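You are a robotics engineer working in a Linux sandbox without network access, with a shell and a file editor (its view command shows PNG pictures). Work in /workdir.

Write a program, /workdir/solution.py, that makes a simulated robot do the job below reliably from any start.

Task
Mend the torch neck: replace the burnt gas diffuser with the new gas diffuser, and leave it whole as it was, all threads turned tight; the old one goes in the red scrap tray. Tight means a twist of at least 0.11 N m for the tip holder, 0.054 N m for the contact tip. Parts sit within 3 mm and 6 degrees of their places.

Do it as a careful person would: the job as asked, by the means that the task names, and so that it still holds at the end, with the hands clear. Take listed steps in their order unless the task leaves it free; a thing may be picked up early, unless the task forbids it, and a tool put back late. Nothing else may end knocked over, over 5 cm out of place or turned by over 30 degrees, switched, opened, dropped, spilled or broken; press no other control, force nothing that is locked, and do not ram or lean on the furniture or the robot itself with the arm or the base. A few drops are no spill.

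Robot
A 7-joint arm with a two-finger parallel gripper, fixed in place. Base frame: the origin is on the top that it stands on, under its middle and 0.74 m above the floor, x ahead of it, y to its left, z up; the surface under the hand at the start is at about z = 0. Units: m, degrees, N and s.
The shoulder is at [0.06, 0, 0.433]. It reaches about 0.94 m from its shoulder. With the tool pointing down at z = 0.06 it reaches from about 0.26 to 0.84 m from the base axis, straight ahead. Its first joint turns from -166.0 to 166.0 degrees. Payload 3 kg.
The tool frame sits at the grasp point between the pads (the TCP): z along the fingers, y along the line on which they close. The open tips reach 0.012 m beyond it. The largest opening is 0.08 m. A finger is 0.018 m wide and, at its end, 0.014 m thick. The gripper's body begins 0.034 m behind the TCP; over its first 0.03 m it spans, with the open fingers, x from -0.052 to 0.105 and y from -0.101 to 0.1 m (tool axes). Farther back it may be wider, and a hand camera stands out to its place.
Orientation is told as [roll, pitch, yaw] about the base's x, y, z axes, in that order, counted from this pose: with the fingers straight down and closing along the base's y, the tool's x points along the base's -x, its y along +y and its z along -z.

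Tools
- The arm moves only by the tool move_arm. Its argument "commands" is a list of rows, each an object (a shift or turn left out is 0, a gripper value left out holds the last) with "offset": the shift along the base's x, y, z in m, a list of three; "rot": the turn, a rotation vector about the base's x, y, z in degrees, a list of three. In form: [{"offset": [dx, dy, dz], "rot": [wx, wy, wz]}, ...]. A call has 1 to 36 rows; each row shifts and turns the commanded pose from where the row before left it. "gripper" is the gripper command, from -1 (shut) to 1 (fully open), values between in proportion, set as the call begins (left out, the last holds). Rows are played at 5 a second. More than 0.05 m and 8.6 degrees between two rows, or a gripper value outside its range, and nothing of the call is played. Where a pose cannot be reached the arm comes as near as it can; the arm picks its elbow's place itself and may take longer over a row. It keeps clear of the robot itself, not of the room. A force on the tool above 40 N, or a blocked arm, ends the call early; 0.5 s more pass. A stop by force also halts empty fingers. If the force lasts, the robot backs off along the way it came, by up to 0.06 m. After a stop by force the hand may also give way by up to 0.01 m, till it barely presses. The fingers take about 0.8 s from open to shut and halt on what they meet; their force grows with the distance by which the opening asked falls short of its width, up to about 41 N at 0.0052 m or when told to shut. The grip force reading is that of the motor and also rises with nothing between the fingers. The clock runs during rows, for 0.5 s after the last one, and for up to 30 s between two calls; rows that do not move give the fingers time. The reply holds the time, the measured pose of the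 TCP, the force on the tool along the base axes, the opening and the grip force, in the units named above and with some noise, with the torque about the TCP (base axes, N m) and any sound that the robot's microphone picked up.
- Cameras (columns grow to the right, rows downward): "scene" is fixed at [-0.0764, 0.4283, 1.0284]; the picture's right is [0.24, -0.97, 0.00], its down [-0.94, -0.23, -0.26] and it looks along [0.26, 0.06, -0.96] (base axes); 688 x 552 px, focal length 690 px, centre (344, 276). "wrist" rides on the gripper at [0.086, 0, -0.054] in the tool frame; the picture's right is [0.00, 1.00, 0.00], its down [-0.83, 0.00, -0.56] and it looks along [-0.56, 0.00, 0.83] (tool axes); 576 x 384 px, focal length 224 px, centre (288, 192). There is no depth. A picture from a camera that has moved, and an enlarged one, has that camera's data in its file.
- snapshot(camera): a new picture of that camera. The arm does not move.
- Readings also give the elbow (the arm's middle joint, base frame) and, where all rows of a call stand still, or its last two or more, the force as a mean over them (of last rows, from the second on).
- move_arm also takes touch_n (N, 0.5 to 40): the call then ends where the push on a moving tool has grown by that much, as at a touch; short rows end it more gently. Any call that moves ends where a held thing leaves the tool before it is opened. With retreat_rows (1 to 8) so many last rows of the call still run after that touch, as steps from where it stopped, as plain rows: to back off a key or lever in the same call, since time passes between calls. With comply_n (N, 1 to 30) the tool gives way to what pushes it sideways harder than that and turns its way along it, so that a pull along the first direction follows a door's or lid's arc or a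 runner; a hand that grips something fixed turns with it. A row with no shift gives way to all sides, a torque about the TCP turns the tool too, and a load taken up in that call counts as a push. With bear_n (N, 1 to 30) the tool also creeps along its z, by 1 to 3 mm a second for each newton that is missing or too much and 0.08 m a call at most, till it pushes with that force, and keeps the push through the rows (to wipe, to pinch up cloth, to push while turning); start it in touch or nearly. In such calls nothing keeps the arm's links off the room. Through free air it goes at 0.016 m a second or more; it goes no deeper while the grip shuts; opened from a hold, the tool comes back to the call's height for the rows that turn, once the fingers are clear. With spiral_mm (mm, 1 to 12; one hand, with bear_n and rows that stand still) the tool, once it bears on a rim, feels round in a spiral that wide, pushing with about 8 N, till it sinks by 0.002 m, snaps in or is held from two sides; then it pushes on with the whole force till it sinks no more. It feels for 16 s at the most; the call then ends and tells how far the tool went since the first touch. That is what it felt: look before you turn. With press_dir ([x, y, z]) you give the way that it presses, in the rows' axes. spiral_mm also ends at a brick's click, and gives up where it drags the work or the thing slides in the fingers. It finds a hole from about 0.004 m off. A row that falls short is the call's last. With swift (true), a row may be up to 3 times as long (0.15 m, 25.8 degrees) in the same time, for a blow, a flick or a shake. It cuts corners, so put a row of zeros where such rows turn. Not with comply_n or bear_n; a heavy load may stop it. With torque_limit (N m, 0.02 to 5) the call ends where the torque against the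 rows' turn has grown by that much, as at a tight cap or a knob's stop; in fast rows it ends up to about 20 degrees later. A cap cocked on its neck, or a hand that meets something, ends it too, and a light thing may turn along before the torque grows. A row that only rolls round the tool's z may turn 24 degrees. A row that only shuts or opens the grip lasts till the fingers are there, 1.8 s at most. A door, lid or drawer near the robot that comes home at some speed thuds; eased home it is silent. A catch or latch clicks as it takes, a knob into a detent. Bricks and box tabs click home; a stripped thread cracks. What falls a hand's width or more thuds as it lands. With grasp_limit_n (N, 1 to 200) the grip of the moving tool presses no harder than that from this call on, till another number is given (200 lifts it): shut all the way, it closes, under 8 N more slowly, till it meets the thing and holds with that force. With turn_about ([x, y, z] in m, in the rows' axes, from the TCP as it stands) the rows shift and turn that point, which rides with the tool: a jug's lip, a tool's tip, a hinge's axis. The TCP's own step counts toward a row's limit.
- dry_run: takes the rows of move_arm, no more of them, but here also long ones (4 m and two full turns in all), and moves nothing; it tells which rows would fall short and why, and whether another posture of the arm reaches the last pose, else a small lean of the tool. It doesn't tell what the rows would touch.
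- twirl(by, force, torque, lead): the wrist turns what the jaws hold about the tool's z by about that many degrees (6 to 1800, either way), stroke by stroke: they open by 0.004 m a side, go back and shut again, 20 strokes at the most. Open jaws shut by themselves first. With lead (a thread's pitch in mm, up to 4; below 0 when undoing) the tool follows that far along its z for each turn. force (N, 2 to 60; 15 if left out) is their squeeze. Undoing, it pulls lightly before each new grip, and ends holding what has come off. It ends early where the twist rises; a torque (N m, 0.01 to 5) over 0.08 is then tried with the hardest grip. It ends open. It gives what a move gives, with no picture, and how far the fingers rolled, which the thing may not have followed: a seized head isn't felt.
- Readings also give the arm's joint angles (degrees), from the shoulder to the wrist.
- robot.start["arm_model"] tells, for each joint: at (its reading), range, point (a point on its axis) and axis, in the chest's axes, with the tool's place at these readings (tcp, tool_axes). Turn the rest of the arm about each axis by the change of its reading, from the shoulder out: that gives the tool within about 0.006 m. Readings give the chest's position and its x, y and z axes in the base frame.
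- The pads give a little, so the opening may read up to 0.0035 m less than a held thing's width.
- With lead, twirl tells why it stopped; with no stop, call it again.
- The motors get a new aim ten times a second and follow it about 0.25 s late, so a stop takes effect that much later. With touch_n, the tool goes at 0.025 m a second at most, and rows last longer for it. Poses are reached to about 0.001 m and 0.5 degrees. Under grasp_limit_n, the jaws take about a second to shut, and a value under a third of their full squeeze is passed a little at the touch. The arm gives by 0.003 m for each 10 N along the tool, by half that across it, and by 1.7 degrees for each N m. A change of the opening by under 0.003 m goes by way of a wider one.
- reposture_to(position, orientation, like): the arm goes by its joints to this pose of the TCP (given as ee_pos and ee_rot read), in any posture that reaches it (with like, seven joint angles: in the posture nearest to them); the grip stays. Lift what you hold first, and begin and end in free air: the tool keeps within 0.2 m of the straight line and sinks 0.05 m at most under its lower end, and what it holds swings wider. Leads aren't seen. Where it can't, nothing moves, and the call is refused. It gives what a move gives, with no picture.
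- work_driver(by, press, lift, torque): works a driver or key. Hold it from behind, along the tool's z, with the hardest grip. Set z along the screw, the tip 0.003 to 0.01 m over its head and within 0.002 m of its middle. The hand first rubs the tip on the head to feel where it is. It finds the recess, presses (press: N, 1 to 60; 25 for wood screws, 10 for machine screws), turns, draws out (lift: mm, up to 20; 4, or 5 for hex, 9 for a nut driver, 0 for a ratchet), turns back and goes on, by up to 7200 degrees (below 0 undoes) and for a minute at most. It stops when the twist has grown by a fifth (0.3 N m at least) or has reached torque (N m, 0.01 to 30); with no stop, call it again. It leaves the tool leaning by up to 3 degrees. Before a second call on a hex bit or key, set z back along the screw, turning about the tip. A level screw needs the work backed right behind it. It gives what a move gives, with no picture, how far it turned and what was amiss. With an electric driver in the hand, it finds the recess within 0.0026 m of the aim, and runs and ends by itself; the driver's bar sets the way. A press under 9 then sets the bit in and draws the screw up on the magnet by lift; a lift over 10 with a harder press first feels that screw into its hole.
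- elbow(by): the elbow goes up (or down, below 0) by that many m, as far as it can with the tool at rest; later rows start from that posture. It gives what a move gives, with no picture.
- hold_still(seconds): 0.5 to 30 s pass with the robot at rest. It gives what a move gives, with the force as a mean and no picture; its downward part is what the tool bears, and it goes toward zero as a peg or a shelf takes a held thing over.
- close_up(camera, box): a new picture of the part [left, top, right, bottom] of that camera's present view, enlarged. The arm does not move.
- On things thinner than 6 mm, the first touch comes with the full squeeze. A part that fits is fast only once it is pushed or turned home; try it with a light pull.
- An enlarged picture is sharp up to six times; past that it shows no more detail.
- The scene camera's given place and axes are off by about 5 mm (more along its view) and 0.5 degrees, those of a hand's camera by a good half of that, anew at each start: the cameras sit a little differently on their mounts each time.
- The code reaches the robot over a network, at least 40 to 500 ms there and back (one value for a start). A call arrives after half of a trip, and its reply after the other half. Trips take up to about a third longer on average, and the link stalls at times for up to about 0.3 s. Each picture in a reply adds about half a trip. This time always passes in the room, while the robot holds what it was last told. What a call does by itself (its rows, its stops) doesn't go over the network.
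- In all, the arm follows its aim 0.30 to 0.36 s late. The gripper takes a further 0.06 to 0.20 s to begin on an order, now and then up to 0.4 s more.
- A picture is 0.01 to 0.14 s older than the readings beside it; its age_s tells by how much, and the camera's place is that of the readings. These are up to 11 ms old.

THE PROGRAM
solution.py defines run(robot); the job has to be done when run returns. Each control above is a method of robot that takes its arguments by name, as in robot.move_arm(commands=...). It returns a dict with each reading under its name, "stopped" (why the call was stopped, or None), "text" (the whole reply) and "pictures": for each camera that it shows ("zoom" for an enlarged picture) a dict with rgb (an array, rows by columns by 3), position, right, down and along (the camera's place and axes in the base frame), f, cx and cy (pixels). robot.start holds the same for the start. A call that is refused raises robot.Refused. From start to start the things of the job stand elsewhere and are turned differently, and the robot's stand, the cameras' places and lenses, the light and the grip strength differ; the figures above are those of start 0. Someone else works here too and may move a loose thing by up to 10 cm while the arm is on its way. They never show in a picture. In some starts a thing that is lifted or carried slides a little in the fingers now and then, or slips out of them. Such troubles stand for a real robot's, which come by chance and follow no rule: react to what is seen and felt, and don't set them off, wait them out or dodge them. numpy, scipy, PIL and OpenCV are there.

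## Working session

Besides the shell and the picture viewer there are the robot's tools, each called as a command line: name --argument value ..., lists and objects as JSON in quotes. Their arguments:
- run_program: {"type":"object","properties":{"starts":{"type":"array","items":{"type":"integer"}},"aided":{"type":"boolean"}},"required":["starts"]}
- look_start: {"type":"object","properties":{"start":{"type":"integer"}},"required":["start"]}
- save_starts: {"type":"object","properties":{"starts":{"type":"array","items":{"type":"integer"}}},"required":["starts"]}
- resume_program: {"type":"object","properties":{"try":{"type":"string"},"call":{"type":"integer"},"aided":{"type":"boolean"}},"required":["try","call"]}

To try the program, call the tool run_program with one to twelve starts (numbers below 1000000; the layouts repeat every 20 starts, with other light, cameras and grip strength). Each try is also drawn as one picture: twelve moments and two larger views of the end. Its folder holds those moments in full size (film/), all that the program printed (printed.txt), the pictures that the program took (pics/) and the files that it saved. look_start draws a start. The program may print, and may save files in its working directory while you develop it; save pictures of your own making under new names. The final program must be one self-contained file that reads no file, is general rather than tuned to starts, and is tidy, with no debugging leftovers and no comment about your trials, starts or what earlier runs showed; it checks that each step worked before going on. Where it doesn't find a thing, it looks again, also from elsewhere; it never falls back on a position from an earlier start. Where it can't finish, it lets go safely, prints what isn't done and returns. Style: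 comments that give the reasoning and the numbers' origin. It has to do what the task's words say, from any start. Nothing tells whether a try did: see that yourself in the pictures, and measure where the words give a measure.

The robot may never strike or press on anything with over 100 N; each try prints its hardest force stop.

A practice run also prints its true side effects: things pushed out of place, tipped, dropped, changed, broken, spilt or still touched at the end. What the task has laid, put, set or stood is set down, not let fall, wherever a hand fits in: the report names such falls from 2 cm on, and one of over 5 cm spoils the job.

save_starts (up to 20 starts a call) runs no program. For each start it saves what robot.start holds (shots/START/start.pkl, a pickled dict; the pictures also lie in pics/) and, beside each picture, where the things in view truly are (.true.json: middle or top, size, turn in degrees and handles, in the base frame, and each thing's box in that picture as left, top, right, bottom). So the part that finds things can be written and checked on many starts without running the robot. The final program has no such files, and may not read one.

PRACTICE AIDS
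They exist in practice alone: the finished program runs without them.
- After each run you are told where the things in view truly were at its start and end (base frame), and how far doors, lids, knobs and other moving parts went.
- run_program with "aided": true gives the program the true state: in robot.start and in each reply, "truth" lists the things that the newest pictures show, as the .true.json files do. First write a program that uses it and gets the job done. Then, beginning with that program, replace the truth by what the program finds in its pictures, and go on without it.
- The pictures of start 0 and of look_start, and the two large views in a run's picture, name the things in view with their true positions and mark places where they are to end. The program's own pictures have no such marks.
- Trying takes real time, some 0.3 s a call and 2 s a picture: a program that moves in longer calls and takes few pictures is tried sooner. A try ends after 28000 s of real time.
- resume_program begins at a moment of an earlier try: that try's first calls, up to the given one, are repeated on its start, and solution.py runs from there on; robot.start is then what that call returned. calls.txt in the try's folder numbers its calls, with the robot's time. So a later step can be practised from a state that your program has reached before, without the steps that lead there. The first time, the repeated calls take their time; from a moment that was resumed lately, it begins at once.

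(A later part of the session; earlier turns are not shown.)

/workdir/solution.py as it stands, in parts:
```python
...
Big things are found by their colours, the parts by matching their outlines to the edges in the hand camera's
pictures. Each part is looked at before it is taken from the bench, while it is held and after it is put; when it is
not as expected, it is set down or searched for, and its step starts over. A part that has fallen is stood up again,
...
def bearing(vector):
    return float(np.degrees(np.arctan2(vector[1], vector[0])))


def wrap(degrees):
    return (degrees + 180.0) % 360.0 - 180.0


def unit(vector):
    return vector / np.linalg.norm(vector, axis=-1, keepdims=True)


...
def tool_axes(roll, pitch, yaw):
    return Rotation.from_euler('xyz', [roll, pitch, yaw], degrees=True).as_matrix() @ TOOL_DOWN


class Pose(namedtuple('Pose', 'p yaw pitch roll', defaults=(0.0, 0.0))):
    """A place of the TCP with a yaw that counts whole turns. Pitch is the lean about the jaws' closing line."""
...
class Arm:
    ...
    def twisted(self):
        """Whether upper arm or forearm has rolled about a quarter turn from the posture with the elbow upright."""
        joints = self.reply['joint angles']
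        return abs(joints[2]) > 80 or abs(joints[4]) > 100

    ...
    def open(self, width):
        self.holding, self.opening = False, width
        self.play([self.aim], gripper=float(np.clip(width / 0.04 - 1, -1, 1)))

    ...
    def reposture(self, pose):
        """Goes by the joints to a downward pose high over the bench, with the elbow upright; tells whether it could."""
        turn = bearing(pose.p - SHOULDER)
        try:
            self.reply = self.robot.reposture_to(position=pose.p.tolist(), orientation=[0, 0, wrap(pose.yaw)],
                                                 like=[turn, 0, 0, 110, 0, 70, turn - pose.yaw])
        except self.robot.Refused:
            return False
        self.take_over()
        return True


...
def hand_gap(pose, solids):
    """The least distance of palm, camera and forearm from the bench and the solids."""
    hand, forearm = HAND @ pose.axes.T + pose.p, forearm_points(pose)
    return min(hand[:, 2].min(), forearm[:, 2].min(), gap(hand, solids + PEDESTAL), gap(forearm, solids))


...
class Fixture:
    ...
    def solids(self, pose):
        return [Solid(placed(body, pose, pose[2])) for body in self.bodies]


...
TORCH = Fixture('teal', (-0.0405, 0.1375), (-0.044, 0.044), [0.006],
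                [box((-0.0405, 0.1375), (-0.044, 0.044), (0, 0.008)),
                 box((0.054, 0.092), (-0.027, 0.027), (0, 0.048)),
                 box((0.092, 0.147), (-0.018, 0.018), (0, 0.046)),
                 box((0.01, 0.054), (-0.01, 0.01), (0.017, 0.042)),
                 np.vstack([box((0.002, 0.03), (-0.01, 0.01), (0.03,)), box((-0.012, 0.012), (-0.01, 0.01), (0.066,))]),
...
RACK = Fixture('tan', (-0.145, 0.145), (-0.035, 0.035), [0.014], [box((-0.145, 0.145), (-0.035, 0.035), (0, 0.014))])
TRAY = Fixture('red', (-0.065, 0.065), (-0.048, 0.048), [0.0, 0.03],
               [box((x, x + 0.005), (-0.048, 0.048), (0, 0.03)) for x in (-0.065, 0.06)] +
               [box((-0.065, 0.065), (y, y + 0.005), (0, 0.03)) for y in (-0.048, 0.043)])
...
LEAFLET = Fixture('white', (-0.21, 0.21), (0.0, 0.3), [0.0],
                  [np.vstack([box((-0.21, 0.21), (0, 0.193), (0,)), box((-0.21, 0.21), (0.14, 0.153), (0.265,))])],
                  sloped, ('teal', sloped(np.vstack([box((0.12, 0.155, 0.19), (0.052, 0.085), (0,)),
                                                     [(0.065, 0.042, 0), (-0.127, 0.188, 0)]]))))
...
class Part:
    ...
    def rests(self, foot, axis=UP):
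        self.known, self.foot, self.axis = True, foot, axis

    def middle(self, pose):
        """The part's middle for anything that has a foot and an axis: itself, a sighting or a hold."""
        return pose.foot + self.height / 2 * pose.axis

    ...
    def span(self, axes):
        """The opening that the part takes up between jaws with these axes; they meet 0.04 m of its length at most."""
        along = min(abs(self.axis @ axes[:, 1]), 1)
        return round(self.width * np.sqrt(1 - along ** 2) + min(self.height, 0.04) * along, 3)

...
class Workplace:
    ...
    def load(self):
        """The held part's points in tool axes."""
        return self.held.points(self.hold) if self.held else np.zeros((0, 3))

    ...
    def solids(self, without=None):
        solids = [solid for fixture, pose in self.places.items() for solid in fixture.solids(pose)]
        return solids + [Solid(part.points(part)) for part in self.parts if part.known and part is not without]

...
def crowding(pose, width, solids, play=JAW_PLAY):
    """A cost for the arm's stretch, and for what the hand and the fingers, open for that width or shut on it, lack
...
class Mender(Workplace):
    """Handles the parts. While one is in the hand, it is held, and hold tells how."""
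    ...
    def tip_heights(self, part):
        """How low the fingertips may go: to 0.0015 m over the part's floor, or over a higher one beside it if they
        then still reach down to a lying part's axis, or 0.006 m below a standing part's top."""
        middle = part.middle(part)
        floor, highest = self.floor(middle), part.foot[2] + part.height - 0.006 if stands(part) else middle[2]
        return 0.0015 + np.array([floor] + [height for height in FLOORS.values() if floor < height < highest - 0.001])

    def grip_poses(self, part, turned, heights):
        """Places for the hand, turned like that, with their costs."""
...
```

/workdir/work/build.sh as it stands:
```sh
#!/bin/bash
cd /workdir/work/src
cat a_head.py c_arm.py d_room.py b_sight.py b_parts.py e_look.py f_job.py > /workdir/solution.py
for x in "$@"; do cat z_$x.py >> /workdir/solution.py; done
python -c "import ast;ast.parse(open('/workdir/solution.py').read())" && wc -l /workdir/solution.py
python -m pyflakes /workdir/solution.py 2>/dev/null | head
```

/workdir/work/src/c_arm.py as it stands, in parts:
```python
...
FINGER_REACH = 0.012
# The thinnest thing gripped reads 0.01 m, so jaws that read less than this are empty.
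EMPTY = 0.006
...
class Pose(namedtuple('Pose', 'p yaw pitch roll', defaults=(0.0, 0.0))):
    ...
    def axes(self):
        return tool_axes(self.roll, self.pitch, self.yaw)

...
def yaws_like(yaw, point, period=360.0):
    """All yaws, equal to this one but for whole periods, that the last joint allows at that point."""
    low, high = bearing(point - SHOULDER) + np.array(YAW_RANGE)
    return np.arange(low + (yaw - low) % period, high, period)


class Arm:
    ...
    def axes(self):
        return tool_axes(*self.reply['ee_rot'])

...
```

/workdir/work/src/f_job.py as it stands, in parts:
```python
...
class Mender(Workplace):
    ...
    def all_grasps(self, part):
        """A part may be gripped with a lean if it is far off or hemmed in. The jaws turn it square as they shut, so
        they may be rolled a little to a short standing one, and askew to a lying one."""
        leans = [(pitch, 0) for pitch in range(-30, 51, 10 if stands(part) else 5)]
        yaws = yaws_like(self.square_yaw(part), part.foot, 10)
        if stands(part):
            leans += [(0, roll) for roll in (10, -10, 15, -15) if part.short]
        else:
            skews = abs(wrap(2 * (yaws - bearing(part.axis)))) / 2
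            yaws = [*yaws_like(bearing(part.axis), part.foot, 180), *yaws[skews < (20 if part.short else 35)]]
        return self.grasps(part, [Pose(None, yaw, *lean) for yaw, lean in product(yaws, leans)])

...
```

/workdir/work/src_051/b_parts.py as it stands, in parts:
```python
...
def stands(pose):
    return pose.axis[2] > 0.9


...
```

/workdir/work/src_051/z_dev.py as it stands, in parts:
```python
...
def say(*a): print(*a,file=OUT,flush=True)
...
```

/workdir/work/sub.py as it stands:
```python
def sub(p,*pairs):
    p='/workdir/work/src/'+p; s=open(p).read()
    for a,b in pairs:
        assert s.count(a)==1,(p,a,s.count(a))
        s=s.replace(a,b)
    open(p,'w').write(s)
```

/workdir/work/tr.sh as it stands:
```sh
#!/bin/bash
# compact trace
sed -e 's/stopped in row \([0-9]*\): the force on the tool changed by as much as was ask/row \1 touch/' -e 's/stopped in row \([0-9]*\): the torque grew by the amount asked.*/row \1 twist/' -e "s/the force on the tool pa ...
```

run_program --starts '[0,1,2,3,4,5,7,8,13,14,16,19]' --aided true

```text
start 0: the program ran to its end; ended at 727 s after 403 calls; force stops 0; side effects: none; picture: runs/053_start0/film.png
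truly, at the start (base frame, m): new gas diffuser middle [0.211, 0.432, 0.022], turned -36.0 degrees; contact tip middle [0.19, 0.55, 0.161], turned -90.0 degrees; gas nozzle middle [0.19, 0.55, 0.133], turned -90.0 degrees; red scrap tray top [0.075, 0.715, 0.004], turned -106.0 degrees
truly, at the end (base frame, m): contact tip middle [0.19, 0.55, 0.161], turned -151.0 degrees; gas nozzle middle [0.19, 0.55, 0.133], turned 120.0 degrees; burnt gas diffuser middle [0.079, 0.722, 0.012], turned -130.0 degrees; red scrap tray top [0.077, 0.721, 0.004], turned -108.0 degrees
Trying again: it slipped out of the fingers.
Trying again: the nozzle has slid in the fingers.
Trying again: the nozzle did not touch down where it should.
Trying again: the nozzle did not touch down where it should.
Trying again: the nozzle did not touch down where it should.
Trying again: it slipped out of the fingers.
Trying again: it slipped out of the fingers.
The torch is mended and the burnt diffuser is scrapped.

start 1: the program ran to its end; ended at 763 s after 488 calls; force stops 1, the hardest at 40 N; side effects: none; picture: runs/053_start1/film.png
truly, at the start (base frame, m): new gas diffuser middle [0.34, 0.217, 0.008], turned -54.0 degrees; contact tip middle [0.24, 0.5, 0.161], turned -90.0 degrees; gas nozzle middle [0.24, 0.5, 0.133], turned -90.0 degrees; red scrap tray top [0.162, 0.722, 0.004], turned -75.0 degrees
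truly, at the end (base frame, m): contact tip middle [0.24, 0.5, 0.161], turned -74.0 degrees; gas nozzle middle [0.239, 0.5, 0.133], turned -90.0 degrees; burnt gas diffuser middle [0.162, 0.722, 0.012], turned -90.0 degrees; red scrap tray top [0.162, 0.722, 0.004], turned -75.0 degrees
Trying again: it slipped out of the fingers.
Trying again: the tip holder has slid in the fingers.
Trying again: it slipped out of the fingers.
Trying again: the tip holder has slid in the fingers.
Trying again: the tip holder has slid in the fingers.
The torch is mended and the burnt diffuser is scrapped.

start 2: the program ran to its end; ended at 689 s after 366 calls; force stops 0; side effects: none; picture: runs/053_start2/film.png
truly, at the start (base frame, m): new gas diffuser middle [0.817, 0.187, 0.022], turned -7.0 degrees; gas nozzle middle [0.55, 0.19, 0.133], turned 0.0 degrees; red scrap tray top [0.38, 0.278, 0.004], turned 39.0 degrees
truly, at the end (base frame, m): contact tip middle [0.55, 0.19, 0.161], turned -121.0 degrees; gas nozzle middle [0.551, 0.19, 0.133], turned -3.0 degrees; burnt gas diffuser middle [0.379, 0.278, 0.012], turned -23.0 degrees; red scrap tray top [0.38, 0.278, 0.004], turned 39.0 degrees
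Trying again: it slipped out of the fingers.
Trying again: it slipped out of the fingers.
The torch is mended and the burnt diffuser is scrapped.

start 3: the program ran to its end; ended at 664 s after 410 calls; force stops 0; side effects: none; picture: runs/053_start3/film.png
truly, at the start (base frame, m): new gas diffuser middle [0.26, 0.357, 0.008], turned -111.0 degrees; contact tip middle [0.19, 0.45, 0.161], turned -90.0 degrees; gas nozzle middle [0.19, 0.45, 0.133], turned -90.0 degrees; red scrap tray top [0.249, 0.681, 0.004], turned -55.0 degrees
truly, at the end (base frame, m): contact tip middle [0.19, 0.45, 0.161], turned 75.0 degrees; gas nozzle middle [0.19, 0.45, 0.133], turned -90.0 degrees; burnt gas diffuser middle [0.251, 0.68, 0.012], turned -90.0 degrees; red scrap tray top [0.249, 0.681, 0.004], turned -55.0 degrees
Trying again: it slipped out of the fingers.
Trying again: it slipped out of the fingers.
The torch is mended and the burnt diffuser is scrapped.

start 4: the program ran to its end; ended at 696 s after 391 calls; force stops 0; side effects: none; picture: runs/053_start4/film.png
truly, at the start (base frame, m): new gas diffuser middle [0.184, 0.366, 0.008], turned -53.0 degrees; contact tip middle [0.24, 0.5, 0.161], turned -90.0 degrees; gas nozzle middle [0.24, 0.5, 0.133], turned -90.0 degrees; red scrap tray top [0.138, 0.629, 0.004], turned -97.0 degrees
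truly, at the end (base frame, m): contact tip middle [0.24, 0.5, 0.161], turned -8.0 degrees; gas nozzle middle [0.24, 0.5, 0.133], turned 66.0 degrees; burnt gas diffuser middle [0.134, 0.629, 0.013], turned -108.0 degrees; red scrap tray top [0.135, 0.63, 0.004], turned -98.0 degrees
Trying again: it slipped out of the fingers.
Trying again: the nozzle has slid in the fingers.
Trying again: it slipped out of the fingers.
The torch is mended and the burnt diffuser is scrapped.

start 5: the program ran to its end; ended at 554 s after 389 calls; force stops 0; side effects: none; picture: runs/053_start5/film.png
truly, at the start (base frame, m): new gas diffuser middle [0.347, 0.147, 0.008], turned -20.0 degrees; contact tip middle [0.24, 0.4, 0.161], turned -90.0 degrees; gas nozzle middle [0.24, 0.4, 0.133], turned -90.0 degrees; red scrap tray top [0.15, 0.565, 0.004], turned -119.0 degrees; scrap tray middle [0.15, 0.565, 0.015], turned -119.0 degrees
truly, at the end (base frame, m): new gas diffuser middle [0.295, 0.393, 0.009], turned 7.0 degrees; spatter ring middle [0.501, 0.2, 0.005], turned -110.0 degrees; tip holder middle [0.0, 0.546, 0.013], turned -39.0 degrees; contact tip middle [0.0, 0.546, 0.036], turned -39.0 degrees; gas nozzle middle [0.08, 0.401, 0.049], turned -90.0 degrees; burnt gas diffuser middle [0.165, 0.58, 0.012], turned -132.0 degrees; red scrap tray top [0.162, 0.578, 0.004], turned -123.0 degrees; leaflet middle [0.448, 0.533, 0.133], turned -94.0 degrees
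Trying again: it slipped out of the fingers.
Trying again: the jaws did not get the tip holder.
Trying again: the jaws did not get the tip holder.
Trying again: the tip holder is not where it was.
Trying again: it slipped out of the fingers.
Trying again: there is no way to grip the new diffuser.
Trying again: there is no way to grip the new diffuser.
Trying again: there is no way to grip the new diffuser.
Trying again: there is no way to grip the new diffuser.
Cannot put the new diffuser on: there is no way to grip the new diffuser.
Not done: put the new diffuser on; put the spatter ring on; screw the tip holder tight; tighten the contact tip; push the nozzle on.

start 7: the program ran to its end; ended at 835 s after 439 calls; force stops 0; side effects: none; picture: runs/053_start7/film.png
truly, at the start (base frame, m): new gas diffuser middle [0.311, 0.308, 0.008], turned -133.0 degrees; contact tip middle [0.24, 0.5, 0.161], turned -90.0 degrees; gas nozzle middle [0.24, 0.5, 0.133], turned -90.0 degrees; red scrap tray top [0.198, 0.765, 0.004], turned -73.0 degrees; leaflet middle [0.459, 0.561, 0.133], turned -96.0 degrees
truly, at the end (base frame, m): contact tip middle [0.24, 0.5, 0.161], turned -94.0 degrees; gas nozzle middle [0.24, 0.5, 0.133], turned -90.0 degrees; burnt gas diffuser middle [0.199, 0.764, 0.012], turned -49.0 degrees; red scrap tray top [0.198, 0.765, 0.004], turned -73.0 degrees; leaflet middle [0.459, 0.561, 0.133], turned -96.0 degrees
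Trying again: it slipped out of the fingers.
Trying again: the tip holder is not where it was.
Trying again: the spatter ring is not where it was.
Trying again: it slipped out of the fingers.
The torch is mended and the burnt diffuser is scrapped.

start 8: the program ran to its end; ended at 970 s after 594 calls; force stops 0; side effects: torch nozzle on the floor; picture: runs/053_start8/film.png
truly, at the start (base frame, m): new gas diffuser middle [0.0, 0.455, 0.008], turned 132.0 degrees; contact tip middle [0.09, 0.55, 0.161], turned -90.0 degrees; gas nozzle middle [0.09, 0.55, 0.133], turned -90.0 degrees; red scrap tray top [-0.007, 0.809, 0.004], turned -73.0 degrees
truly, at the end (base frame, m): new gas diffuser middle [0.091, 0.55, 0.108], turned 132.0 degrees; spatter ring middle [0.091, 0.55, 0.121], turned -6.0 degrees; tip holder middle [0.09, 0.55, 0.138], turned 124.0 degrees; contact tip middle [0.09, 0.55, 0.161], turned 124.0 degrees; gas nozzle middle [-0.631, 0.487, -0.726], turned 164.0 degrees; burnt gas diffuser middle [-0.007, 0.812, 0.012], turned -95.0 degrees; red scrap tray top [-0.007, 0.809, 0.004], turned -73.0 degrees; scrap tray middle [-0.007, 0.809, 0.015], turned -73.0 degrees
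Trying again: it slipped out of the fingers.
Trying again: it slipped out of the fingers.
Trying again: the nozzle is not where it was.
Trying again: there is no way to grip the nozzle.
Trying again: the nozzle is not where it was.
Cannot push the nozzle on: the nozzle is not to be got back.
Not done: push the nozzle on.

start 13: the program ran to its end; ended at 760 s after 481 calls; force stops 0; side effects: none; picture: runs/053_start13/film.png
truly, at the start (base frame, m): new gas diffuser middle [0.321, 0.309, 0.008], turned 162.0 degrees; contact tip middle [0.55, 0.21, 0.161], turned 180.0 degrees; gas nozzle middle [0.55, 0.21, 0.133], turned 180.0 degrees; red scrap tray top [0.809, 0.308, 0.004], turned -159.0 degrees
truly, at the end (base frame, m): contact tip middle [0.55, 0.21, 0.161], turned -64.0 degrees; gas nozzle middle [0.55, 0.21, 0.133], turned 102.0 degrees; burnt gas diffuser middle [0.806, 0.309, 0.012], turned 116.0 degrees; red scrap tray top [0.81, 0.308, 0.004], turned -159.0 degrees
Trying again: it slipped out of the fingers.
Trying again: it slipped out of the fingers.
Trying again: it slipped out of the fingers.
Trying again: it slipped out of the fingers.
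Trying again: it slipped out of the fingers.
The torch is mended and the burnt diffuser is scrapped.

start 14: the program ran to its end; ended at 666 s after 394 calls; force stops 0; side effects: none; picture: runs/053_start14/film.png
truly, at the start (base frame, m): new gas diffuser middle [0.287, 0.358, 0.008], turned -121.0 degrees; contact tip middle [0.19, 0.55, 0.161], turned -90.0 degrees; gas nozzle middle [0.19, 0.55, 0.133], turned -90.0 degrees; red scrap tray top [0.196, 0.803, 0.004], turned -69.0 degrees
truly, at the end (base frame, m): contact tip middle [0.19, 0.55, 0.161], turned 93.0 degrees; gas nozzle middle [0.19, 0.55, 0.133], turned -86.0 degrees; burnt gas diffuser middle [0.196, 0.804, 0.012], turned -110.0 degrees; red scrap tray top [0.196, 0.803, 0.004], turned -69.0 degrees; leaflet middle [0.44, 0.578, 0.133], turned -85.0 degrees
Trying again: it slipped out of the fingers.
Trying again: it slipped out of the fingers.
The torch is mended and the burnt diffuser is scrapped.

start 16: the program ran to its end; ended at 755 s after 657 calls; force stops 0; side effects: torch burnt on the floor; torch burnt was dropped, not set down; picture: runs/053_start16/film.png
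truly, at the start (base frame, m): new gas diffuser middle [0.397, 0.058, 0.008], turned 103.0 degrees; contact tip middle [0.523, 0.255, 0.161], turned -135.0 degrees; gas nozzle middle [0.523, 0.255, 0.133], turned -135.0 degrees; red scrap tray top [0.663, 0.466, 0.004], turned -158.0 degrees
truly, at the end (base frame, m): contact tip middle [0.523, 0.255, 0.161], turned 149.0 degrees; gas nozzle middle [0.523, 0.255, 0.133], turned -174.0 degrees; red scrap tray top [0.663, 0.466, 0.004], turned -158.0 degrees
Trying again: it slipped out of the fingers.
Trying again: it slipped out of the fingers.
Cannot scrap the burnt diffuser: the burnt diffuser is not to be got back.
Not done: scrap the burnt diffuser.

start 19: the program ran to its end; ended at 700 s after 415 calls; force stops 0; side effects: none; picture: runs/053_start19/film.png
truly, at the start (base frame, m): new gas diffuser middle [0.41, 0.17, 0.008], turned 40.0 degrees; contact tip middle [0.452, 0.325, 0.161], turned -135.0 degrees; gas nozzle middle [0.452, 0.325, 0.133], turned -135.0 degrees; red scrap tray top [0.608, 0.54, 0.004], turned -127.0 degrees; leaflet middle [0.59, 0.079, 0.133], turned -146.0 degrees
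truly, at the end (base frame, m): contact tip middle [0.452, 0.325, 0.161], turned -29.0 degrees; gas nozzle middle [0.453, 0.326, 0.133], turned -138.0 degrees; burnt gas diffuser middle [0.61, 0.54, 0.012], turned -175.0 degrees; red scrap tray top [0.608, 0.54, 0.004], turned -127.0 degrees
Trying again: it slipped out of the fingers.
Trying again: the tip holder needs another grip.
Trying again: it slipped out of the fingers.
Trying again: the tip holder has slid in the fingers.
Trying again: the tip holder has slid in the fingers.
The torch is mended and the burnt diffuser is scrapped.
```

```bash
cd /workdir && work/tr.sh runs/053_start8 | awk '/FORCED DROP/{n++} n>=2' | head -60
```

```text
   FORCED DROP ('nozzle', 'thread_on') [0.0753, 0.5541, 0.2956]
   SLID nozzle [-378.2   19.4  518.1] tilt 110 w 0.0001 614.4
    ! 326 {} 614.4 [0.0753, 0.5541, 0.2956] [-0.2, 0.0, 170.4] F [0.3, 0.1, -0.9] Tz -0.01 w 0.0001 the held thing left the tool  []
   TROUBLE in thread_on it slipped out of the fingers []
   MOVED gas nozzle [-0.301, 0.6, -0.244] [-0.57, 0.47, -0.726] 90 615.9
    ! 327 {'gripper': -0.04249999999999998} 615.9 [0.0753, 0.5541, 0.2956] [-0.2, 0.0, 170.4] F [0.1, -0.7, 0.3] Tz 0.03 w 0.0379  thud, thud []
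   MOVED gas nozzle [-0.57, 0.47, -0.726] [-0.631, 0.487, -0.726] 90 619.6
[328 t=619.6 pic67] search:nozzle
     seen nozzle False [0.0748 0.5544 0.2257]  err None 0.16 0.13 ([-0.631, 0.487, -0.726], 90)
     seen nozzle True [0.0401 0.8568 0.0133] [ 0.2912 -0.9566  0.    ] err [685.2 323.4 739.3] S26 L36 tw33 b58? S18 L48 tw18 b94? S24 L39 S20 L34 S14 L40 S10 L41 S16 L46 tw64 b256? S19 L34 S18 L36 S1 L48 tw16 b49? S9 L50 tw32 b19
[395 t=688.2 pic122] take_from_bench:nozzle
     seen nozzle False [0.0401 0.8568 0.0133] [ 0.2912 -0.9566  0.    ] err None S18 L30 ([-0.631, 0.487, -0.726], 90)
   TROUBLE in take_from_bench the nozzle is not where it was []
[404 t=716.1 pic124] search:nozzle
     seen nozzle True [0.041  0.864  0.0133] [ 0.288  -0.9576  0.    ] err [685.9 330.5 739.3] S31 L43 S13 L44 S30 L29 S22 L30 S26 L33 S7 L52 tw40 b42? S7 L53 tw35 b37? S18 L46 tw42 b57 S12 L37 S20 L36 S28 L36 S8 L38 S31 L40 S18 L
[458 t=772.1 pic169] shove:nozzle
[466 t=803.6 pic169] search:nozzle
     seen nozzle True [0.0683 0.773  0.0133] [-0.2951  0.9555  0.    ] err [685.  332.4 739.3] S31 L41 S27 L31 S22 L31 S27 L33 S7 L51 tw39 b39? S8 L52 tw25 b37? S17 L47 tw42 b65 S11 L34 S21 L40 S9 L41 S16 L38 S33 L47 tw30 b87? S16
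[516 t=857.4 pic210] shove:nozzle
[517 t=871.3 pic210] search:nozzle
     seen nozzle True [0.0704 0.764  0.0133] [-0.3093  0.951   0.    ] err [686.4 323.1 739.3] S30 L41 S26 L34 S21 L44 S28 L34 S5 L48 tw39 b66? S17 L47 tw38 b60 S18 L45 S14 L34 S18 L32 S21 L39 S14 L33 S30 L46 tw31 b103? S24 L35 S2
[577 t=937.6 pic262] shove:nozzle
[577 t=937.6 pic262] take_from_bench:nozzle
     seen nozzle False [0.0704 0.764  0.0133] [-0.3093  0.951   0.    ] err None S15 L44 ([-0.631, 0.487, -0.726], 90)
   TROUBLE in take_from_bench the nozzle is not where it was []
[585 t=963.3 pic264] search:nozzle
   TROUBLE in search the nozzle is not to be got back []
```

```bash
cd /workdir && work/tr.sh runs/053_start5 | awk '/FORCED DROP/{n++} n>=2' | head -30; echo ------; work/tr.sh runs/053_start16 | awk '/FORCED DROP/{n++} n>=2' | head -20
```

```text
   FORCED DROP ('new diffuser', 'thread_on') [0.2546, 0.3642, 0.1991]
   SLID new diffuser [ 35.4 -34.3 183.2] tilt 90 w 0.0002 466.3
    ! 295 {} 466.3 [0.2546, 0.3642, 0.1991] [-0.1, 0.0, 171.2] F [0.1, 0.2, 0.0] Tz 0.0 w 0.0002 the held thing left the tool  []
   TROUBLE in thread_on it slipped out of the fingers []
[299 t=473.5 pic95] search:new diffuser
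     seen new diffuser False [0.2547 0.3642 0.1841]  err None 0.39 0.43 ([0.295, 0.393, 0.009], 90)
     seen new diffuser True [0.2935 0.3865 0.0094] [-0.1119  0.9937  0.    ] err [-2.4  1.5  0.4] S37 L81 tw57 b218? S26 L46 tw43 b62? S19 L39 S21 L55 tw50 b226? S24 L56 tw57 b216? S26 L64 tw55 b184? S29 L54 S60 L46 tw54 b81?? S21
[340 t=498.9 pic128] shove:new diffuser
[341 t=507.4 pic128] search:new diffuser
     elbow [74.0, -32.0, -28.7, 172.5, -66.8, 7.0, -130.5]
     seen new diffuser True [0.2932 0.3862 0.0094] [-0.1169  0.9931  0.    ] err [-2.7  1.2  0.4] S33 L87 tw52 b211? ([0.295, 0.393, 0.009], 90)
[346 t=510.8 pic130] shove:new diffuser
[347 t=515.4 pic130] search:new diffuser
     elbow [66.4, -26.9, -22.0, 172.0, -50.2, 0.6, -146.1]
     seen new diffuser True [0.2968 0.3856 0.0094] [-0.1258  0.9921  0.    ] err [0.8 0.5 0.4] S38 L82 tw60 b214? S31 L42 S29 L29 S20 L47 tw49 b204? S23 L51 tw51 b215? S21 L57 tw53 b196? S62 L42 S29 L32 S21 L38 S36 L82 tw58 b211? 
[373 t=532.9 pic151] shove:new diffuser
[374 t=537.7 pic151] search:new diffuser
     seen new diffuser True [0.2969 0.3854 0.0094] [-0.1308  0.9914  0.    ] err [0.8 0.3 0.4] S34 L87 tw56 b237? ([0.295, 0.393, 0.009], 90)
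[378 t=539.9 pic153] shove:new diffuser
[379 t=544.8 pic153] search:new diffuser
     seen new diffuser True [0.2966 0.3843 0.0094] [-0.121   0.9927  0.    ] err [ 0.6 -0.8  0.4] S34 L87 tw58 b241? ([0.295, 0.393, 0.009], 90)
[383 t=547.5 pic155] shove:new diffuser
------
   FORCED DROP ('burnt diffuser', 'scrap') [0.5758, 0.3335, 0.1917]
    ! 166 {} 287.5 [0.5758, 0.3335, 0.1917] [-0.3, 2.4, -177.3] F [0.1, -0.1, 0.4] Tz 0.0 w 0.0 the held thing left the tool thud []
   TROUBLE in scrap it slipped out of the fingers []
[170 t=294.6 pic35] search:burnt diffuser
     seen burnt diffuser False [0.5758 0.3336 0.1771]  err None 0.40 0.38 ([0.523, 0.255, 0.108], 0)
     seen burnt diffuser False [0.5758 0.3336 0.1771]  err None S22 L40 S59 L36 S17 L35 S23 L73 tw54 b230?? S29 L73 tw57 b224?? S26 L71 tw59 b216?? S60 L37 S21 L37 S23 L40 S27 L66 tw67 b224?? S28 L73 tw55 b237?? S29 L63 tw68 b233?
     seen burnt diffuser True [0.5802 0.2737 0.0174] [-0.6877 -0.726   0.    ] err [ 51.7  12.9 -90.6] S26 L41 S63 L38 S21 L39 S24 L58 tw52 b233?? S26 L53 tw65 b240??? S25 L63 tw58 b261?? S22 L47 S17 L36 S21 L42 S62 L42 S18 L40 S2
[406 t=417.6 pic241] shove:burnt diffuser
[413 t=443.0 pic241] search:burnt diffuser
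   MOVED burnt gas diffuser [0.523, 0.255, 0.108] [0.121, 0.844, -0.73] 90 489.6
   TROUBLE in search the burnt diffuser is not to be got back ['S21', 'L40', 'S62', 'L38', 'S17', 'L34', 'S22', 'L62', 'tw57', 'b226??', 'S23', 'L57', 'tw55', 'b236??', 'S26', 'L59', 'tw49', 'b216??', 'S33', 'L37', 'S23', 'L41', '
[516 t=500.5 pic332] take_from_bench:new diffuser
     seen new diffuser True [0.3964 0.0575 0.    ]  err [-0.6 -0.5  0. ] S87 tw59 b168 L51 tw62 b125? 
     grip [0.3982, 0.0549, 0.0153] [0.2, 0.0, 134.1]
[527 t=517.6 pic334] thread_on:new diffuser
     hold 0.67 slide -0.1 swing -0
    ! 532 {'touch_n': 6} 533.7 [0.5253, 0.2518, 0.1152] [0.2, 0.0, 134.1] F [-0.2, 0.2, -0.2] Tz -0.02 w 0.0182 row 8 touche  []
[534 t=537.2 pic335] search:new diffuser
     elbow [10.3, 25.8, 16.3, 130.6, -16.6, 25.6, -93.9]
     seen new diffuser True [0.523  0.2541 0.1002]  err [-0.   0.1  0.2] 0.65 
```

View /workdir/runs/053_start5/film.png

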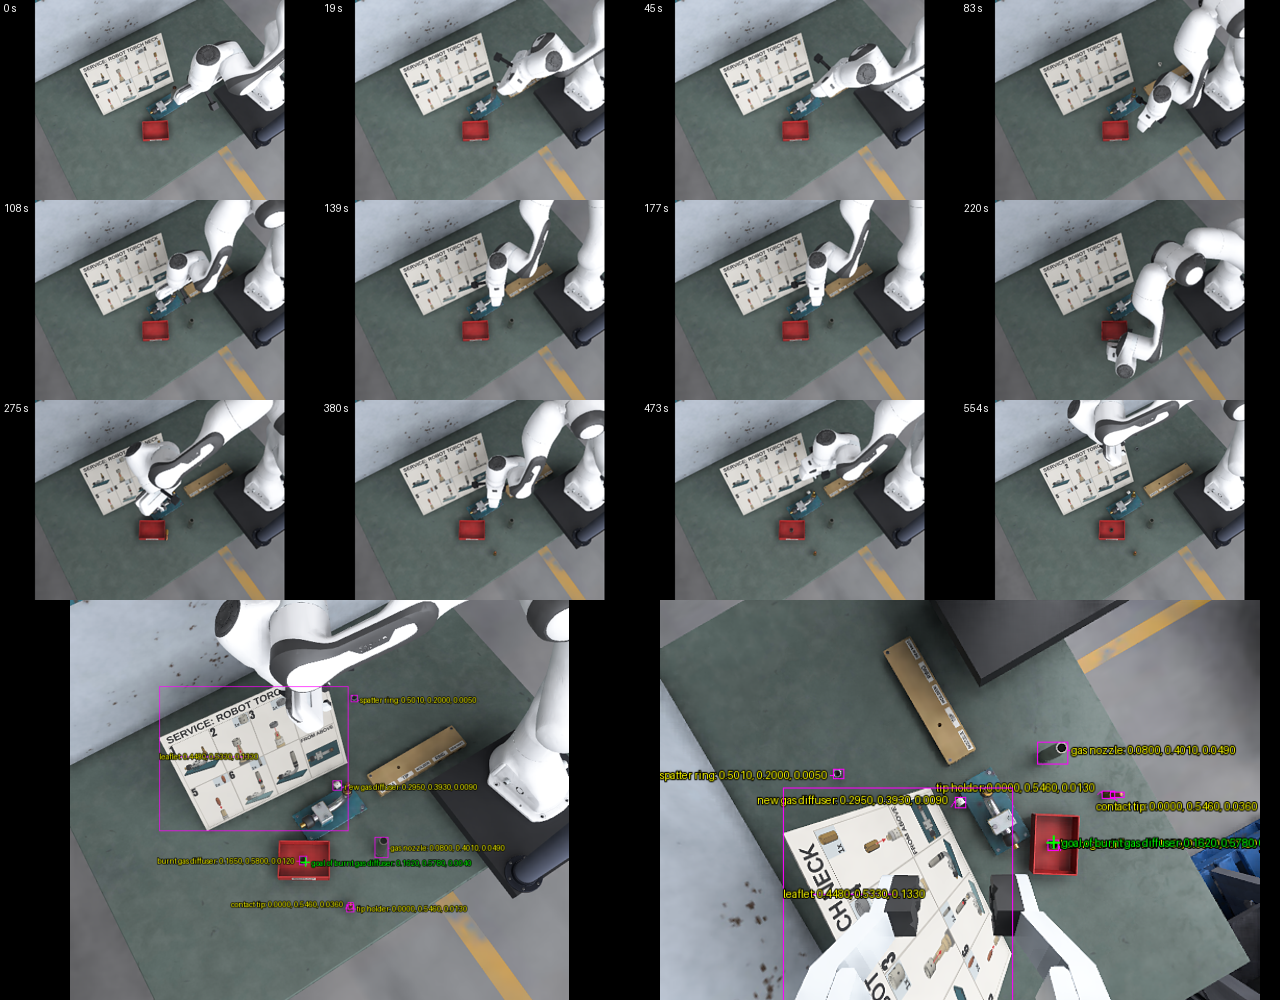

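```bash
cd /workdir/work && ./build.sh && cp ../solution.py solution_053.py && cat > t_gap.py <<'EOF'
import sys, json, numpy as np
sys.path.insert(0,'/workdir/work')
import solution_053 as S
from solution_053 import *
np.set_printoptions(precision=4,suppress=True)
L=json.load(open('/workdir/runs/053_start5/log.json'))[-1]
class R: 
    start=dict(ee_pos=L['p'],ee_rot=L['rot'],grip_width=.03,pictures={'wrist':{'position':None}}); 
A=tool_axes(*L['rot']); R.start['pictures']['wrist']['position']=np.array(L['p'])+A@[.086,0,-.054]; R.start['joint angles']=[0]*7
J=Mender(R)
for f in (TORCH,TRAY,RACK,LEAFLET): J.places[f]=np.array(L['places'][f.colour]); print(f.colour,J.places[f])
for p in J.parts:
    if p.name in L['parts']: p.rests(*map(np.array,L['parts'][p.name])); print(p.name,p.foot)
J.new.rests(np.array([.296,.385,.0094]),unit(np.array([-.12,.99,0])))
part=J.new; solids=J.solids(part); mid=part.middle(part)
for yaw in range(0,360,10):
    row=''
    for pitch in range(-30,51,10):
        for roll in (-15,0,15):
            t=Pose(None,yaw,pitch,roll); ok=0
            for c,pose in J.grip_poses(part,t,J.tip_heights(part)):
                if hand_gap(pose,solids)>.003: ok=max(ok,1)
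                if crowding(pose,part.span(pose.axes),solids) is not None: ok=2
            row+='.hG'[ok]
        row+=' '
    print(f'{yaw:4d}',f'{abs(wrap(2*(yaw-bearing(part.axis))))/2:4.0f}',row)
EOF
python t_gap.py
```

```text
1744 /workdir/solution.py
teal [ 0.2392  0.3999 91.1447]
red [  0.1611   0.5771 236.7845]
tan [ 0.2411  0.1686 90.0449]
white [  0.3522   0.5403 266.1669]
nozzle [0.0794 0.4004 0.    ]
tip holder [-0.0007  0.5445  0.    ]
spatter ring [0.5003 0.1997 0.    ]
burnt diffuser [0.1642 0.5802 0.004 ]
   0   83 ... ... ..G ..G ... ... ... ... ... 
  10   87 ... ... ..G ..G ..G ..G ... ... ... 
  20   77 ... ... ..G .GG .GG .GG ... ... ... 
  30   67 ... ... ... .GG .GG ... ... ... ... 
  40   57 ... ... ... ... ... ... ... ... ... 
  50   47 ... ... ... ... ... ... ... ... ... 
  60   37 ... ... ... ... ... ... ... ... ... 
  70   27 ... ... ... ... ... ... ... ... ... 
  80   17 ... ... ... ... ... ... ... ... ... 
  90    7 ... ... ... ... ... ... ... ... ... 
 100    3 ... ... ... ... ... ... ... ... ... 
 110   13 ... ... ... ... ... ... ... ... ... 
 120   23 ... ... ... ... ... ... ... ... ... 
 130   33 ... ... ... ... ... ... ... ... ... 
 140   43 ... ... ... ... ... ... ... ... ... 
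 150   53 ... ... ... ... ... ... ... ... ... 
 160   63 ... ... ... ... ... ... ... ... ... 
 170   73 ... ... ... ... ... ... ... ... ... 
 180   83 ... ... ... ... ... ... ... ... ... 
 190   87 ... ... ... ... ... ... ... ... ... 
 200   77 ... ... ... ... ... ... ... ... ... 
 210   67 ... ... ... ... ... ... ... ... ... 
 220   57 ... ... ... ... ... ... ... ... ... 
 230   47 ... ... ... ... ... ... ... ... ... 
 240   37 ... ... ... ... ... ... ... ... ... 
 250   27 ... ... ... ... ... ... ... ... ... 
 260   17 ... ... ... ... ... ... ... ... ... 
 270    7 ... ... ... ... ... ... ... ... ... 
 280    3 ... ... ... ... ... ... ... ... ... 
 290   13 ... ... ... ... ... ... ... ... ... 
 300   23 ... ... ... ... ... ... ... ... ... 
 310   33 ... ... ... ... ... ... ... ... ... 
 320   43 ... ... ... ... ... ... ... ... ... 
 330   53 ... ... ... .G. ... ... ... ... ... 
 340   63 ... ... G.. G.. G.. G.. ... ... ... 
 350   73 ... ... ... G.. ... ... ... ... ... 
```

```bash
cd /workdir/work && cp -r src src_053 && cat > e1.py <<'EOF'
from sub import sub
sub('f_job.py',
('''        they may be rolled a little to a short standing one, and askew to a lying one."""''',
 '''        they may be rolled a little to a short standing one, and askew to a lying one. A short one that lies may also
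        be taken by its ends: it then comes down lying again, but in the open."""'''),
('''            yaws = [*yaws_like(bearing(part.axis), part.foot, 180), *yaws[skews < (20 if part.short else 35)]]''',
 '''            fitting = (skews < 20) | (skews > 65) if part.short else skews < 35
            yaws = [*yaws_like(bearing(part.axis), part.foot, 180), *yaws[fitting]]'''))
sub('c_arm.py',('The thinnest thing gripped reads 0.01 m','The thinnest thing gripped reads 0.008 m'))
EOF
python e1.py && cat > src/z_ends.py <<'EOF'


_all=Mender.all_grasps; DONE=set()
def all_(self,part):
    O=_all(self,part)
    if part.short and not stands(part) and part not in DONE:
        E=[o for o in O if abs(o[1].axes[:,1]@part.axis)>.85]; say('   ENDS',len(O),len(E),min([o[0] for o in O],default=0),min([o[0] for o in E],default=0))
        if E: DONE.add(part); return E
    return O
Mender.all_grasps=all_
_plan=plan_drops
def plan_drops(robot):
    P=_plan(robot)
    return P if P[0][0]=='new diffuser' else [('spatter ring','park',.8),('new diffuser','thread_on',.3)]
EOF
./build.sh dev drops ends
```

```text
1872 /workdir/solution.py
```

run_program --starts '[5,11,17,0,1,2,3,4,6,9,10,12]' --aided true

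```text
start 5: the program ran to its end; ended at 756 s after 447 calls; force stops 0; side effects: none; picture: runs/054_start5/film.png
truly, at the start (base frame, m): new gas diffuser middle [0.347, 0.147, 0.008], turned -20.0 degrees; contact tip middle [0.24, 0.4, 0.161], turned -90.0 degrees; gas nozzle middle [0.24, 0.4, 0.133], turned -90.0 degrees; red scrap tray top [0.15, 0.565, 0.004], turned -119.0 degrees; scrap tray middle [0.15, 0.565, 0.015], turned -119.0 degrees
truly, at the end (base frame, m): contact tip middle [0.24, 0.4, 0.161], turned 79.0 degrees; gas nozzle middle [0.24, 0.4, 0.133], turned -89.0 degrees; burnt gas diffuser middle [0.151, 0.567, 0.012], turned -110.0 degrees; red scrap tray top [0.15, 0.565, 0.004], turned -119.0 degrees; leaflet middle [0.464, 0.542, 0.133], turned -89.0 degrees
Trying again: it slipped out of the fingers.
Trying again: it slipped out of the fingers.
The torch is mended and the burnt diffuser is scrapped.

start 11: the program ran to its end; ended at 698 s after 366 calls; force stops 0; side effects: none; picture: runs/054_start11/film.png
truly, at the start (base frame, m): new gas diffuser middle [0.204, 0.309, 0.022], turned 162.0 degrees; contact tip middle [0.19, 0.45, 0.161], turned -90.0 degrees; gas nozzle middle [0.19, 0.45, 0.133], turned -90.0 degrees; red scrap tray top [0.17, 0.692, 0.004], turned -81.0 degrees
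truly, at the end (base frame, m): contact tip middle [0.19, 0.45, 0.161], turned 107.0 degrees; gas nozzle middle [0.19, 0.451, 0.133], turned -94.0 degrees; burnt gas diffuser middle [0.171, 0.694, 0.012], turned -70.0 degrees; red scrap tray top [0.17, 0.692, 0.004], turned -81.0 degrees
Trying again: it slipped out of the fingers.
Trying again: it slipped out of the fingers.
Trying again: it slipped out of the fingers.
The torch is mended and the burnt diffuser is scrapped.

start 17: the program ran to its end; ended at 711 s after 360 calls; force stops 0; side effects: none; picture: runs/054_start17/film.png
truly, at the start (base frame, m): new gas diffuser middle [0.26, 0.272, 0.022], turned -49.0 degrees; contact tip middle [0.24, 0.4, 0.161], turned -90.0 degrees; gas nozzle middle [0.24, 0.4, 0.133], turned -90.0 degrees; red scrap tray top [0.286, 0.679, 0.004], turned -51.0 degrees
truly, at the end (base frame, m): contact tip middle [0.24, 0.4, 0.161], turned -42.0 degrees; gas nozzle middle [0.24, 0.4, 0.133], turned -88.0 degrees; burnt gas diffuser middle [0.285, 0.682, 0.012], turned -68.0 degrees; red scrap tray top [0.286, 0.679, 0.004], turned -51.0 degrees
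Trying again: it slipped out of the fingers.
Trying again: it slipped out of the fingers.
Trying again: it slipped out of the fingers.
The torch is mended and the burnt diffuser is scrapped.

start 0: the program ran to its end; ended at 632 s after 355 calls; force stops 0; side effects: none; picture: runs/054_start0/film.png
truly, at the start (base frame, m): new gas diffuser middle [0.211, 0.432, 0.022], turned -36.0 degrees; contact tip middle [0.19, 0.55, 0.161], turned -90.0 degrees; gas nozzle middle [0.19, 0.55, 0.133], turned -90.0 degrees; red scrap tray top [0.075, 0.715, 0.004], turned -106.0 degrees
truly, at the end (base frame, m): contact tip middle [0.19, 0.55, 0.161], turned 168.0 degrees; gas nozzle middle [0.19, 0.551, 0.133], turned -93.0 degrees; burnt gas diffuser middle [0.076, 0.716, 0.012], turned -89.0 degrees; red scrap tray top [0.075, 0.715, 0.004], turned -106.0 degrees
Trying again: it slipped out of the fingers.
Trying again: it slipped out of the fingers.
The torch is mended and the burnt diffuser is scrapped.

start 1: the program ran to its end; ended at 781 s after 464 calls; force stops 0; side effects: none; picture: runs/054_start1/film.png
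truly, at the start (base frame, m): new gas diffuser middle [0.34, 0.217, 0.008], turned -54.0 degrees; contact tip middle [0.24, 0.5, 0.161], turned -90.0 degrees; gas nozzle middle [0.24, 0.5, 0.133], turned -90.0 degrees; red scrap tray top [0.162, 0.722, 0.004], turned -75.0 degrees
truly, at the end (base frame, m): contact tip middle [0.24, 0.5, 0.161], turned -112.0 degrees; gas nozzle middle [0.24, 0.5, 0.133], turned 105.0 degrees; burnt gas diffuser middle [0.164, 0.721, 0.012], turned -94.0 degrees; red scrap tray top [0.162, 0.722, 0.004], turned -75.0 degrees
Trying again: it slipped out of the fingers.
Trying again: the new diffuser is not where it was.
Trying again: it slipped out of the fingers.
Trying again: it slipped out of the fingers.
Trying again: it slipped out of the fingers.
The torch is mended and the burnt diffuser is scrapped.

start 2: the program ran to its end; ended at 762 s after 416 calls; force stops 0; side effects: none; picture: runs/054_start2/film.png
truly, at the start (base frame, m): new gas diffuser middle [0.817, 0.187, 0.022], turned -7.0 degrees; gas nozzle middle [0.55, 0.19, 0.133], turned 0.0 degrees; red scrap tray top [0.38, 0.278, 0.004], turned 39.0 degrees
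truly, at the end (base frame, m): contact tip middle [0.55, 0.19, 0.161], turned -78.0 degrees; gas nozzle middle [0.55, 0.19, 0.133], turned 146.0 degrees; burnt gas diffuser middle [0.378, 0.278, 0.012], turned 53.0 degrees; red scrap tray top [0.38, 0.278, 0.004], turned 39.0 degrees
Trying again: it slipped out of the fingers.
Trying again: the arm fell short.
Trying again: it slipped out of the fingers.
Trying again: it slipped out of the fingers.
The torch is mended and the burnt diffuser is scrapped.

start 3: the program ran to its end; ended at 628 s after 360 calls; force stops 0; side effects: none; picture: runs/054_start3/film.png
truly, at the start (base frame, m): new gas diffuser middle [0.26, 0.357, 0.008], turned -111.0 degrees; contact tip middle [0.19, 0.45, 0.161], turned -90.0 degrees; gas nozzle middle [0.19, 0.45, 0.133], turned -90.0 degrees; red scrap tray top [0.249, 0.681, 0.004], turned -55.0 degrees
truly, at the end (base frame, m): contact tip middle [0.19, 0.45, 0.161], turned -160.0 degrees; gas nozzle middle [0.189, 0.451, 0.133], turned -90.0 degrees; burnt gas diffuser middle [0.247, 0.681, 0.012], turned -90.0 degrees; red scrap tray top [0.249, 0.681, 0.004], turned -55.0 degrees
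Trying again: it slipped out of the fingers.
Trying again: it slipped out of the fingers.
The torch is mended and the burnt diffuser is scrapped.

start 4: the program ran to its end; ended at 909 s after 592 calls; force stops 0; side effects: none; picture: runs/054_start4/film.png
truly, at the start (base frame, m): new gas diffuser middle [0.184, 0.366, 0.008], turned -53.0 degrees; contact tip middle [0.24, 0.5, 0.161], turned -90.0 degrees; gas nozzle middle [0.24, 0.5, 0.133], turned -90.0 degrees; red scrap tray top [0.138, 0.629, 0.004], turned -97.0 degrees
truly, at the end (base frame, m): contact tip middle [0.24, 0.5, 0.161], turned 141.0 degrees; gas nozzle middle [0.24, 0.5, 0.133], turned -90.0 degrees; burnt gas diffuser middle [0.14, 0.631, 0.012], turned -64.0 degrees; red scrap tray top [0.138, 0.629, 0.004], turned -97.0 degrees
Trying again: it slipped out of the fingers.
Trying again: it slipped out of the fingers.
Trying again: the new diffuser is not where it was.
Trying again: the new diffuser is not where it was.
The torch is mended and the burnt diffuser is scrapped.

start 6: the program ran to its end; ended at 861 s after 431 calls; force stops 3, the hardest at 40 N; side effects: none; picture: runs/054_start6/film.png
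truly, at the start (base frame, m): new gas diffuser middle [0.098, 0.32, 0.008], turned 176.0 degrees; gas nozzle middle [0.19, 0.4, 0.133], turned -90.0 degrees; red scrap tray top [0.226, 0.663, 0.004], turned -91.0 degrees; scrap tray middle [0.226, 0.663, 0.015], turned -91.0 degrees
truly, at the end (base frame, m): contact tip middle [0.19, 0.4, 0.161], turned 155.0 degrees; gas nozzle middle [0.19, 0.4, 0.133], turned -90.0 degrees; burnt gas diffuser middle [0.227, 0.662, 0.012], turned -90.0 degrees; red scrap tray top [0.226, 0.663, 0.004], turned -91.0 degrees; leaflet middle [0.409, 0.531, 0.133], turned -96.0 degrees
Trying again: it slipped out of the fingers.
Trying again: it slipped out of the fingers.
Trying again: the force on the hand was too high.
The torch is mended and the burnt diffuser is scrapped.

start 9: the program ran to its end; ended at 641 s after 344 calls; force stops 0; side effects: none; picture: runs/054_start9/film.png
truly, at the start (base frame, m): new gas diffuser middle [0.103, -0.236, 0.008], turned -95.0 degrees; contact tip middle [0.5, -0.24, 0.161], turned 180.0 degrees; gas nozzle middle [0.5, -0.24, 0.133], turned 180.0 degrees; red scrap tray top [0.755, -0.219, 0.004], turned -170.0 degrees
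truly, at the end (base frame, m): contact tip middle [0.5, -0.24, 0.161], turned -168.0 degrees; gas nozzle middle [0.5, -0.24, 0.133], turned -180.0 degrees; burnt gas diffuser middle [0.755, -0.221, 0.012], turned 179.0 degrees; red scrap tray top [0.755, -0.219, 0.004], turned -170.0 degrees
Trying again: it slipped out of the fingers.
Trying again: it slipped out of the fingers.
Trying again: the spatter ring is not where it was.
The torch is mended and the burnt diffuser is scrapped.

start 10: the program ran to its end; ended at 661 s after 379 calls; force stops 0; side effects: none; picture: runs/054_start10/film.png
truly, at the start (base frame, m): new gas diffuser middle [0.804, 0.232, 0.022], turned -51.0 degrees; gas nozzle middle [0.5, 0.24, 0.133], turned 0.0 degrees; red scrap tray top [0.24, 0.282, 0.004], turned -13.0 degrees
truly, at the end (base frame, m): contact tip middle [0.5, 0.24, 0.161], turned -141.0 degrees; gas nozzle middle [0.5, 0.24, 0.133], turned 1.0 degrees; burnt gas diffuser middle [0.24, 0.282, 0.012], turned -3.0 degrees; red scrap tray top [0.24, 0.282, 0.004], turned -13.0 degrees; leaflet middle [0.567, 0.482, 0.133], turned -7.0 degrees
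Trying again: it slipped out of the fingers.
Trying again: it slipped out of the fingers.
Trying again: the spatter ring is not where it was.
The torch is mended and the burnt diffuser is scrapped.

start 12: the program ran to its end; ended at 765 s after 352 calls; force stops 1, the hardest at 40 N; side effects: none; picture: runs/054_start12/film.png
truly, at the start (base frame, m): new gas diffuser middle [0.316, 0.31, 0.008], turned 99.0 degrees; contact tip middle [0.24, 0.45, 0.161], turned -90.0 degrees; gas nozzle middle [0.24, 0.45, 0.133], turned -90.0 degrees; red scrap tray top [0.174, 0.666, 0.004], turned -96.0 degrees; leaflet middle [0.508, 0.494, 0.133], turned -110.0 degrees
truly, at the end (base frame, m): contact tip middle [0.24, 0.45, 0.161], turned -49.0 degrees; gas nozzle middle [0.24, 0.45, 0.133], turned -90.0 degrees; burnt gas diffuser middle [0.174, 0.67, 0.012], turned -76.0 degrees; red scrap tray top [0.174, 0.666, 0.004], turned -96.0 degrees; leaflet middle [0.508, 0.494, 0.133], turned -110.0 degrees
Trying again: it slipped out of the fingers.
Trying again: the new diffuser is not where it was.
Trying again: it slipped out of the fingers.
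The torch is mended and the burnt diffuser is scrapped.
```

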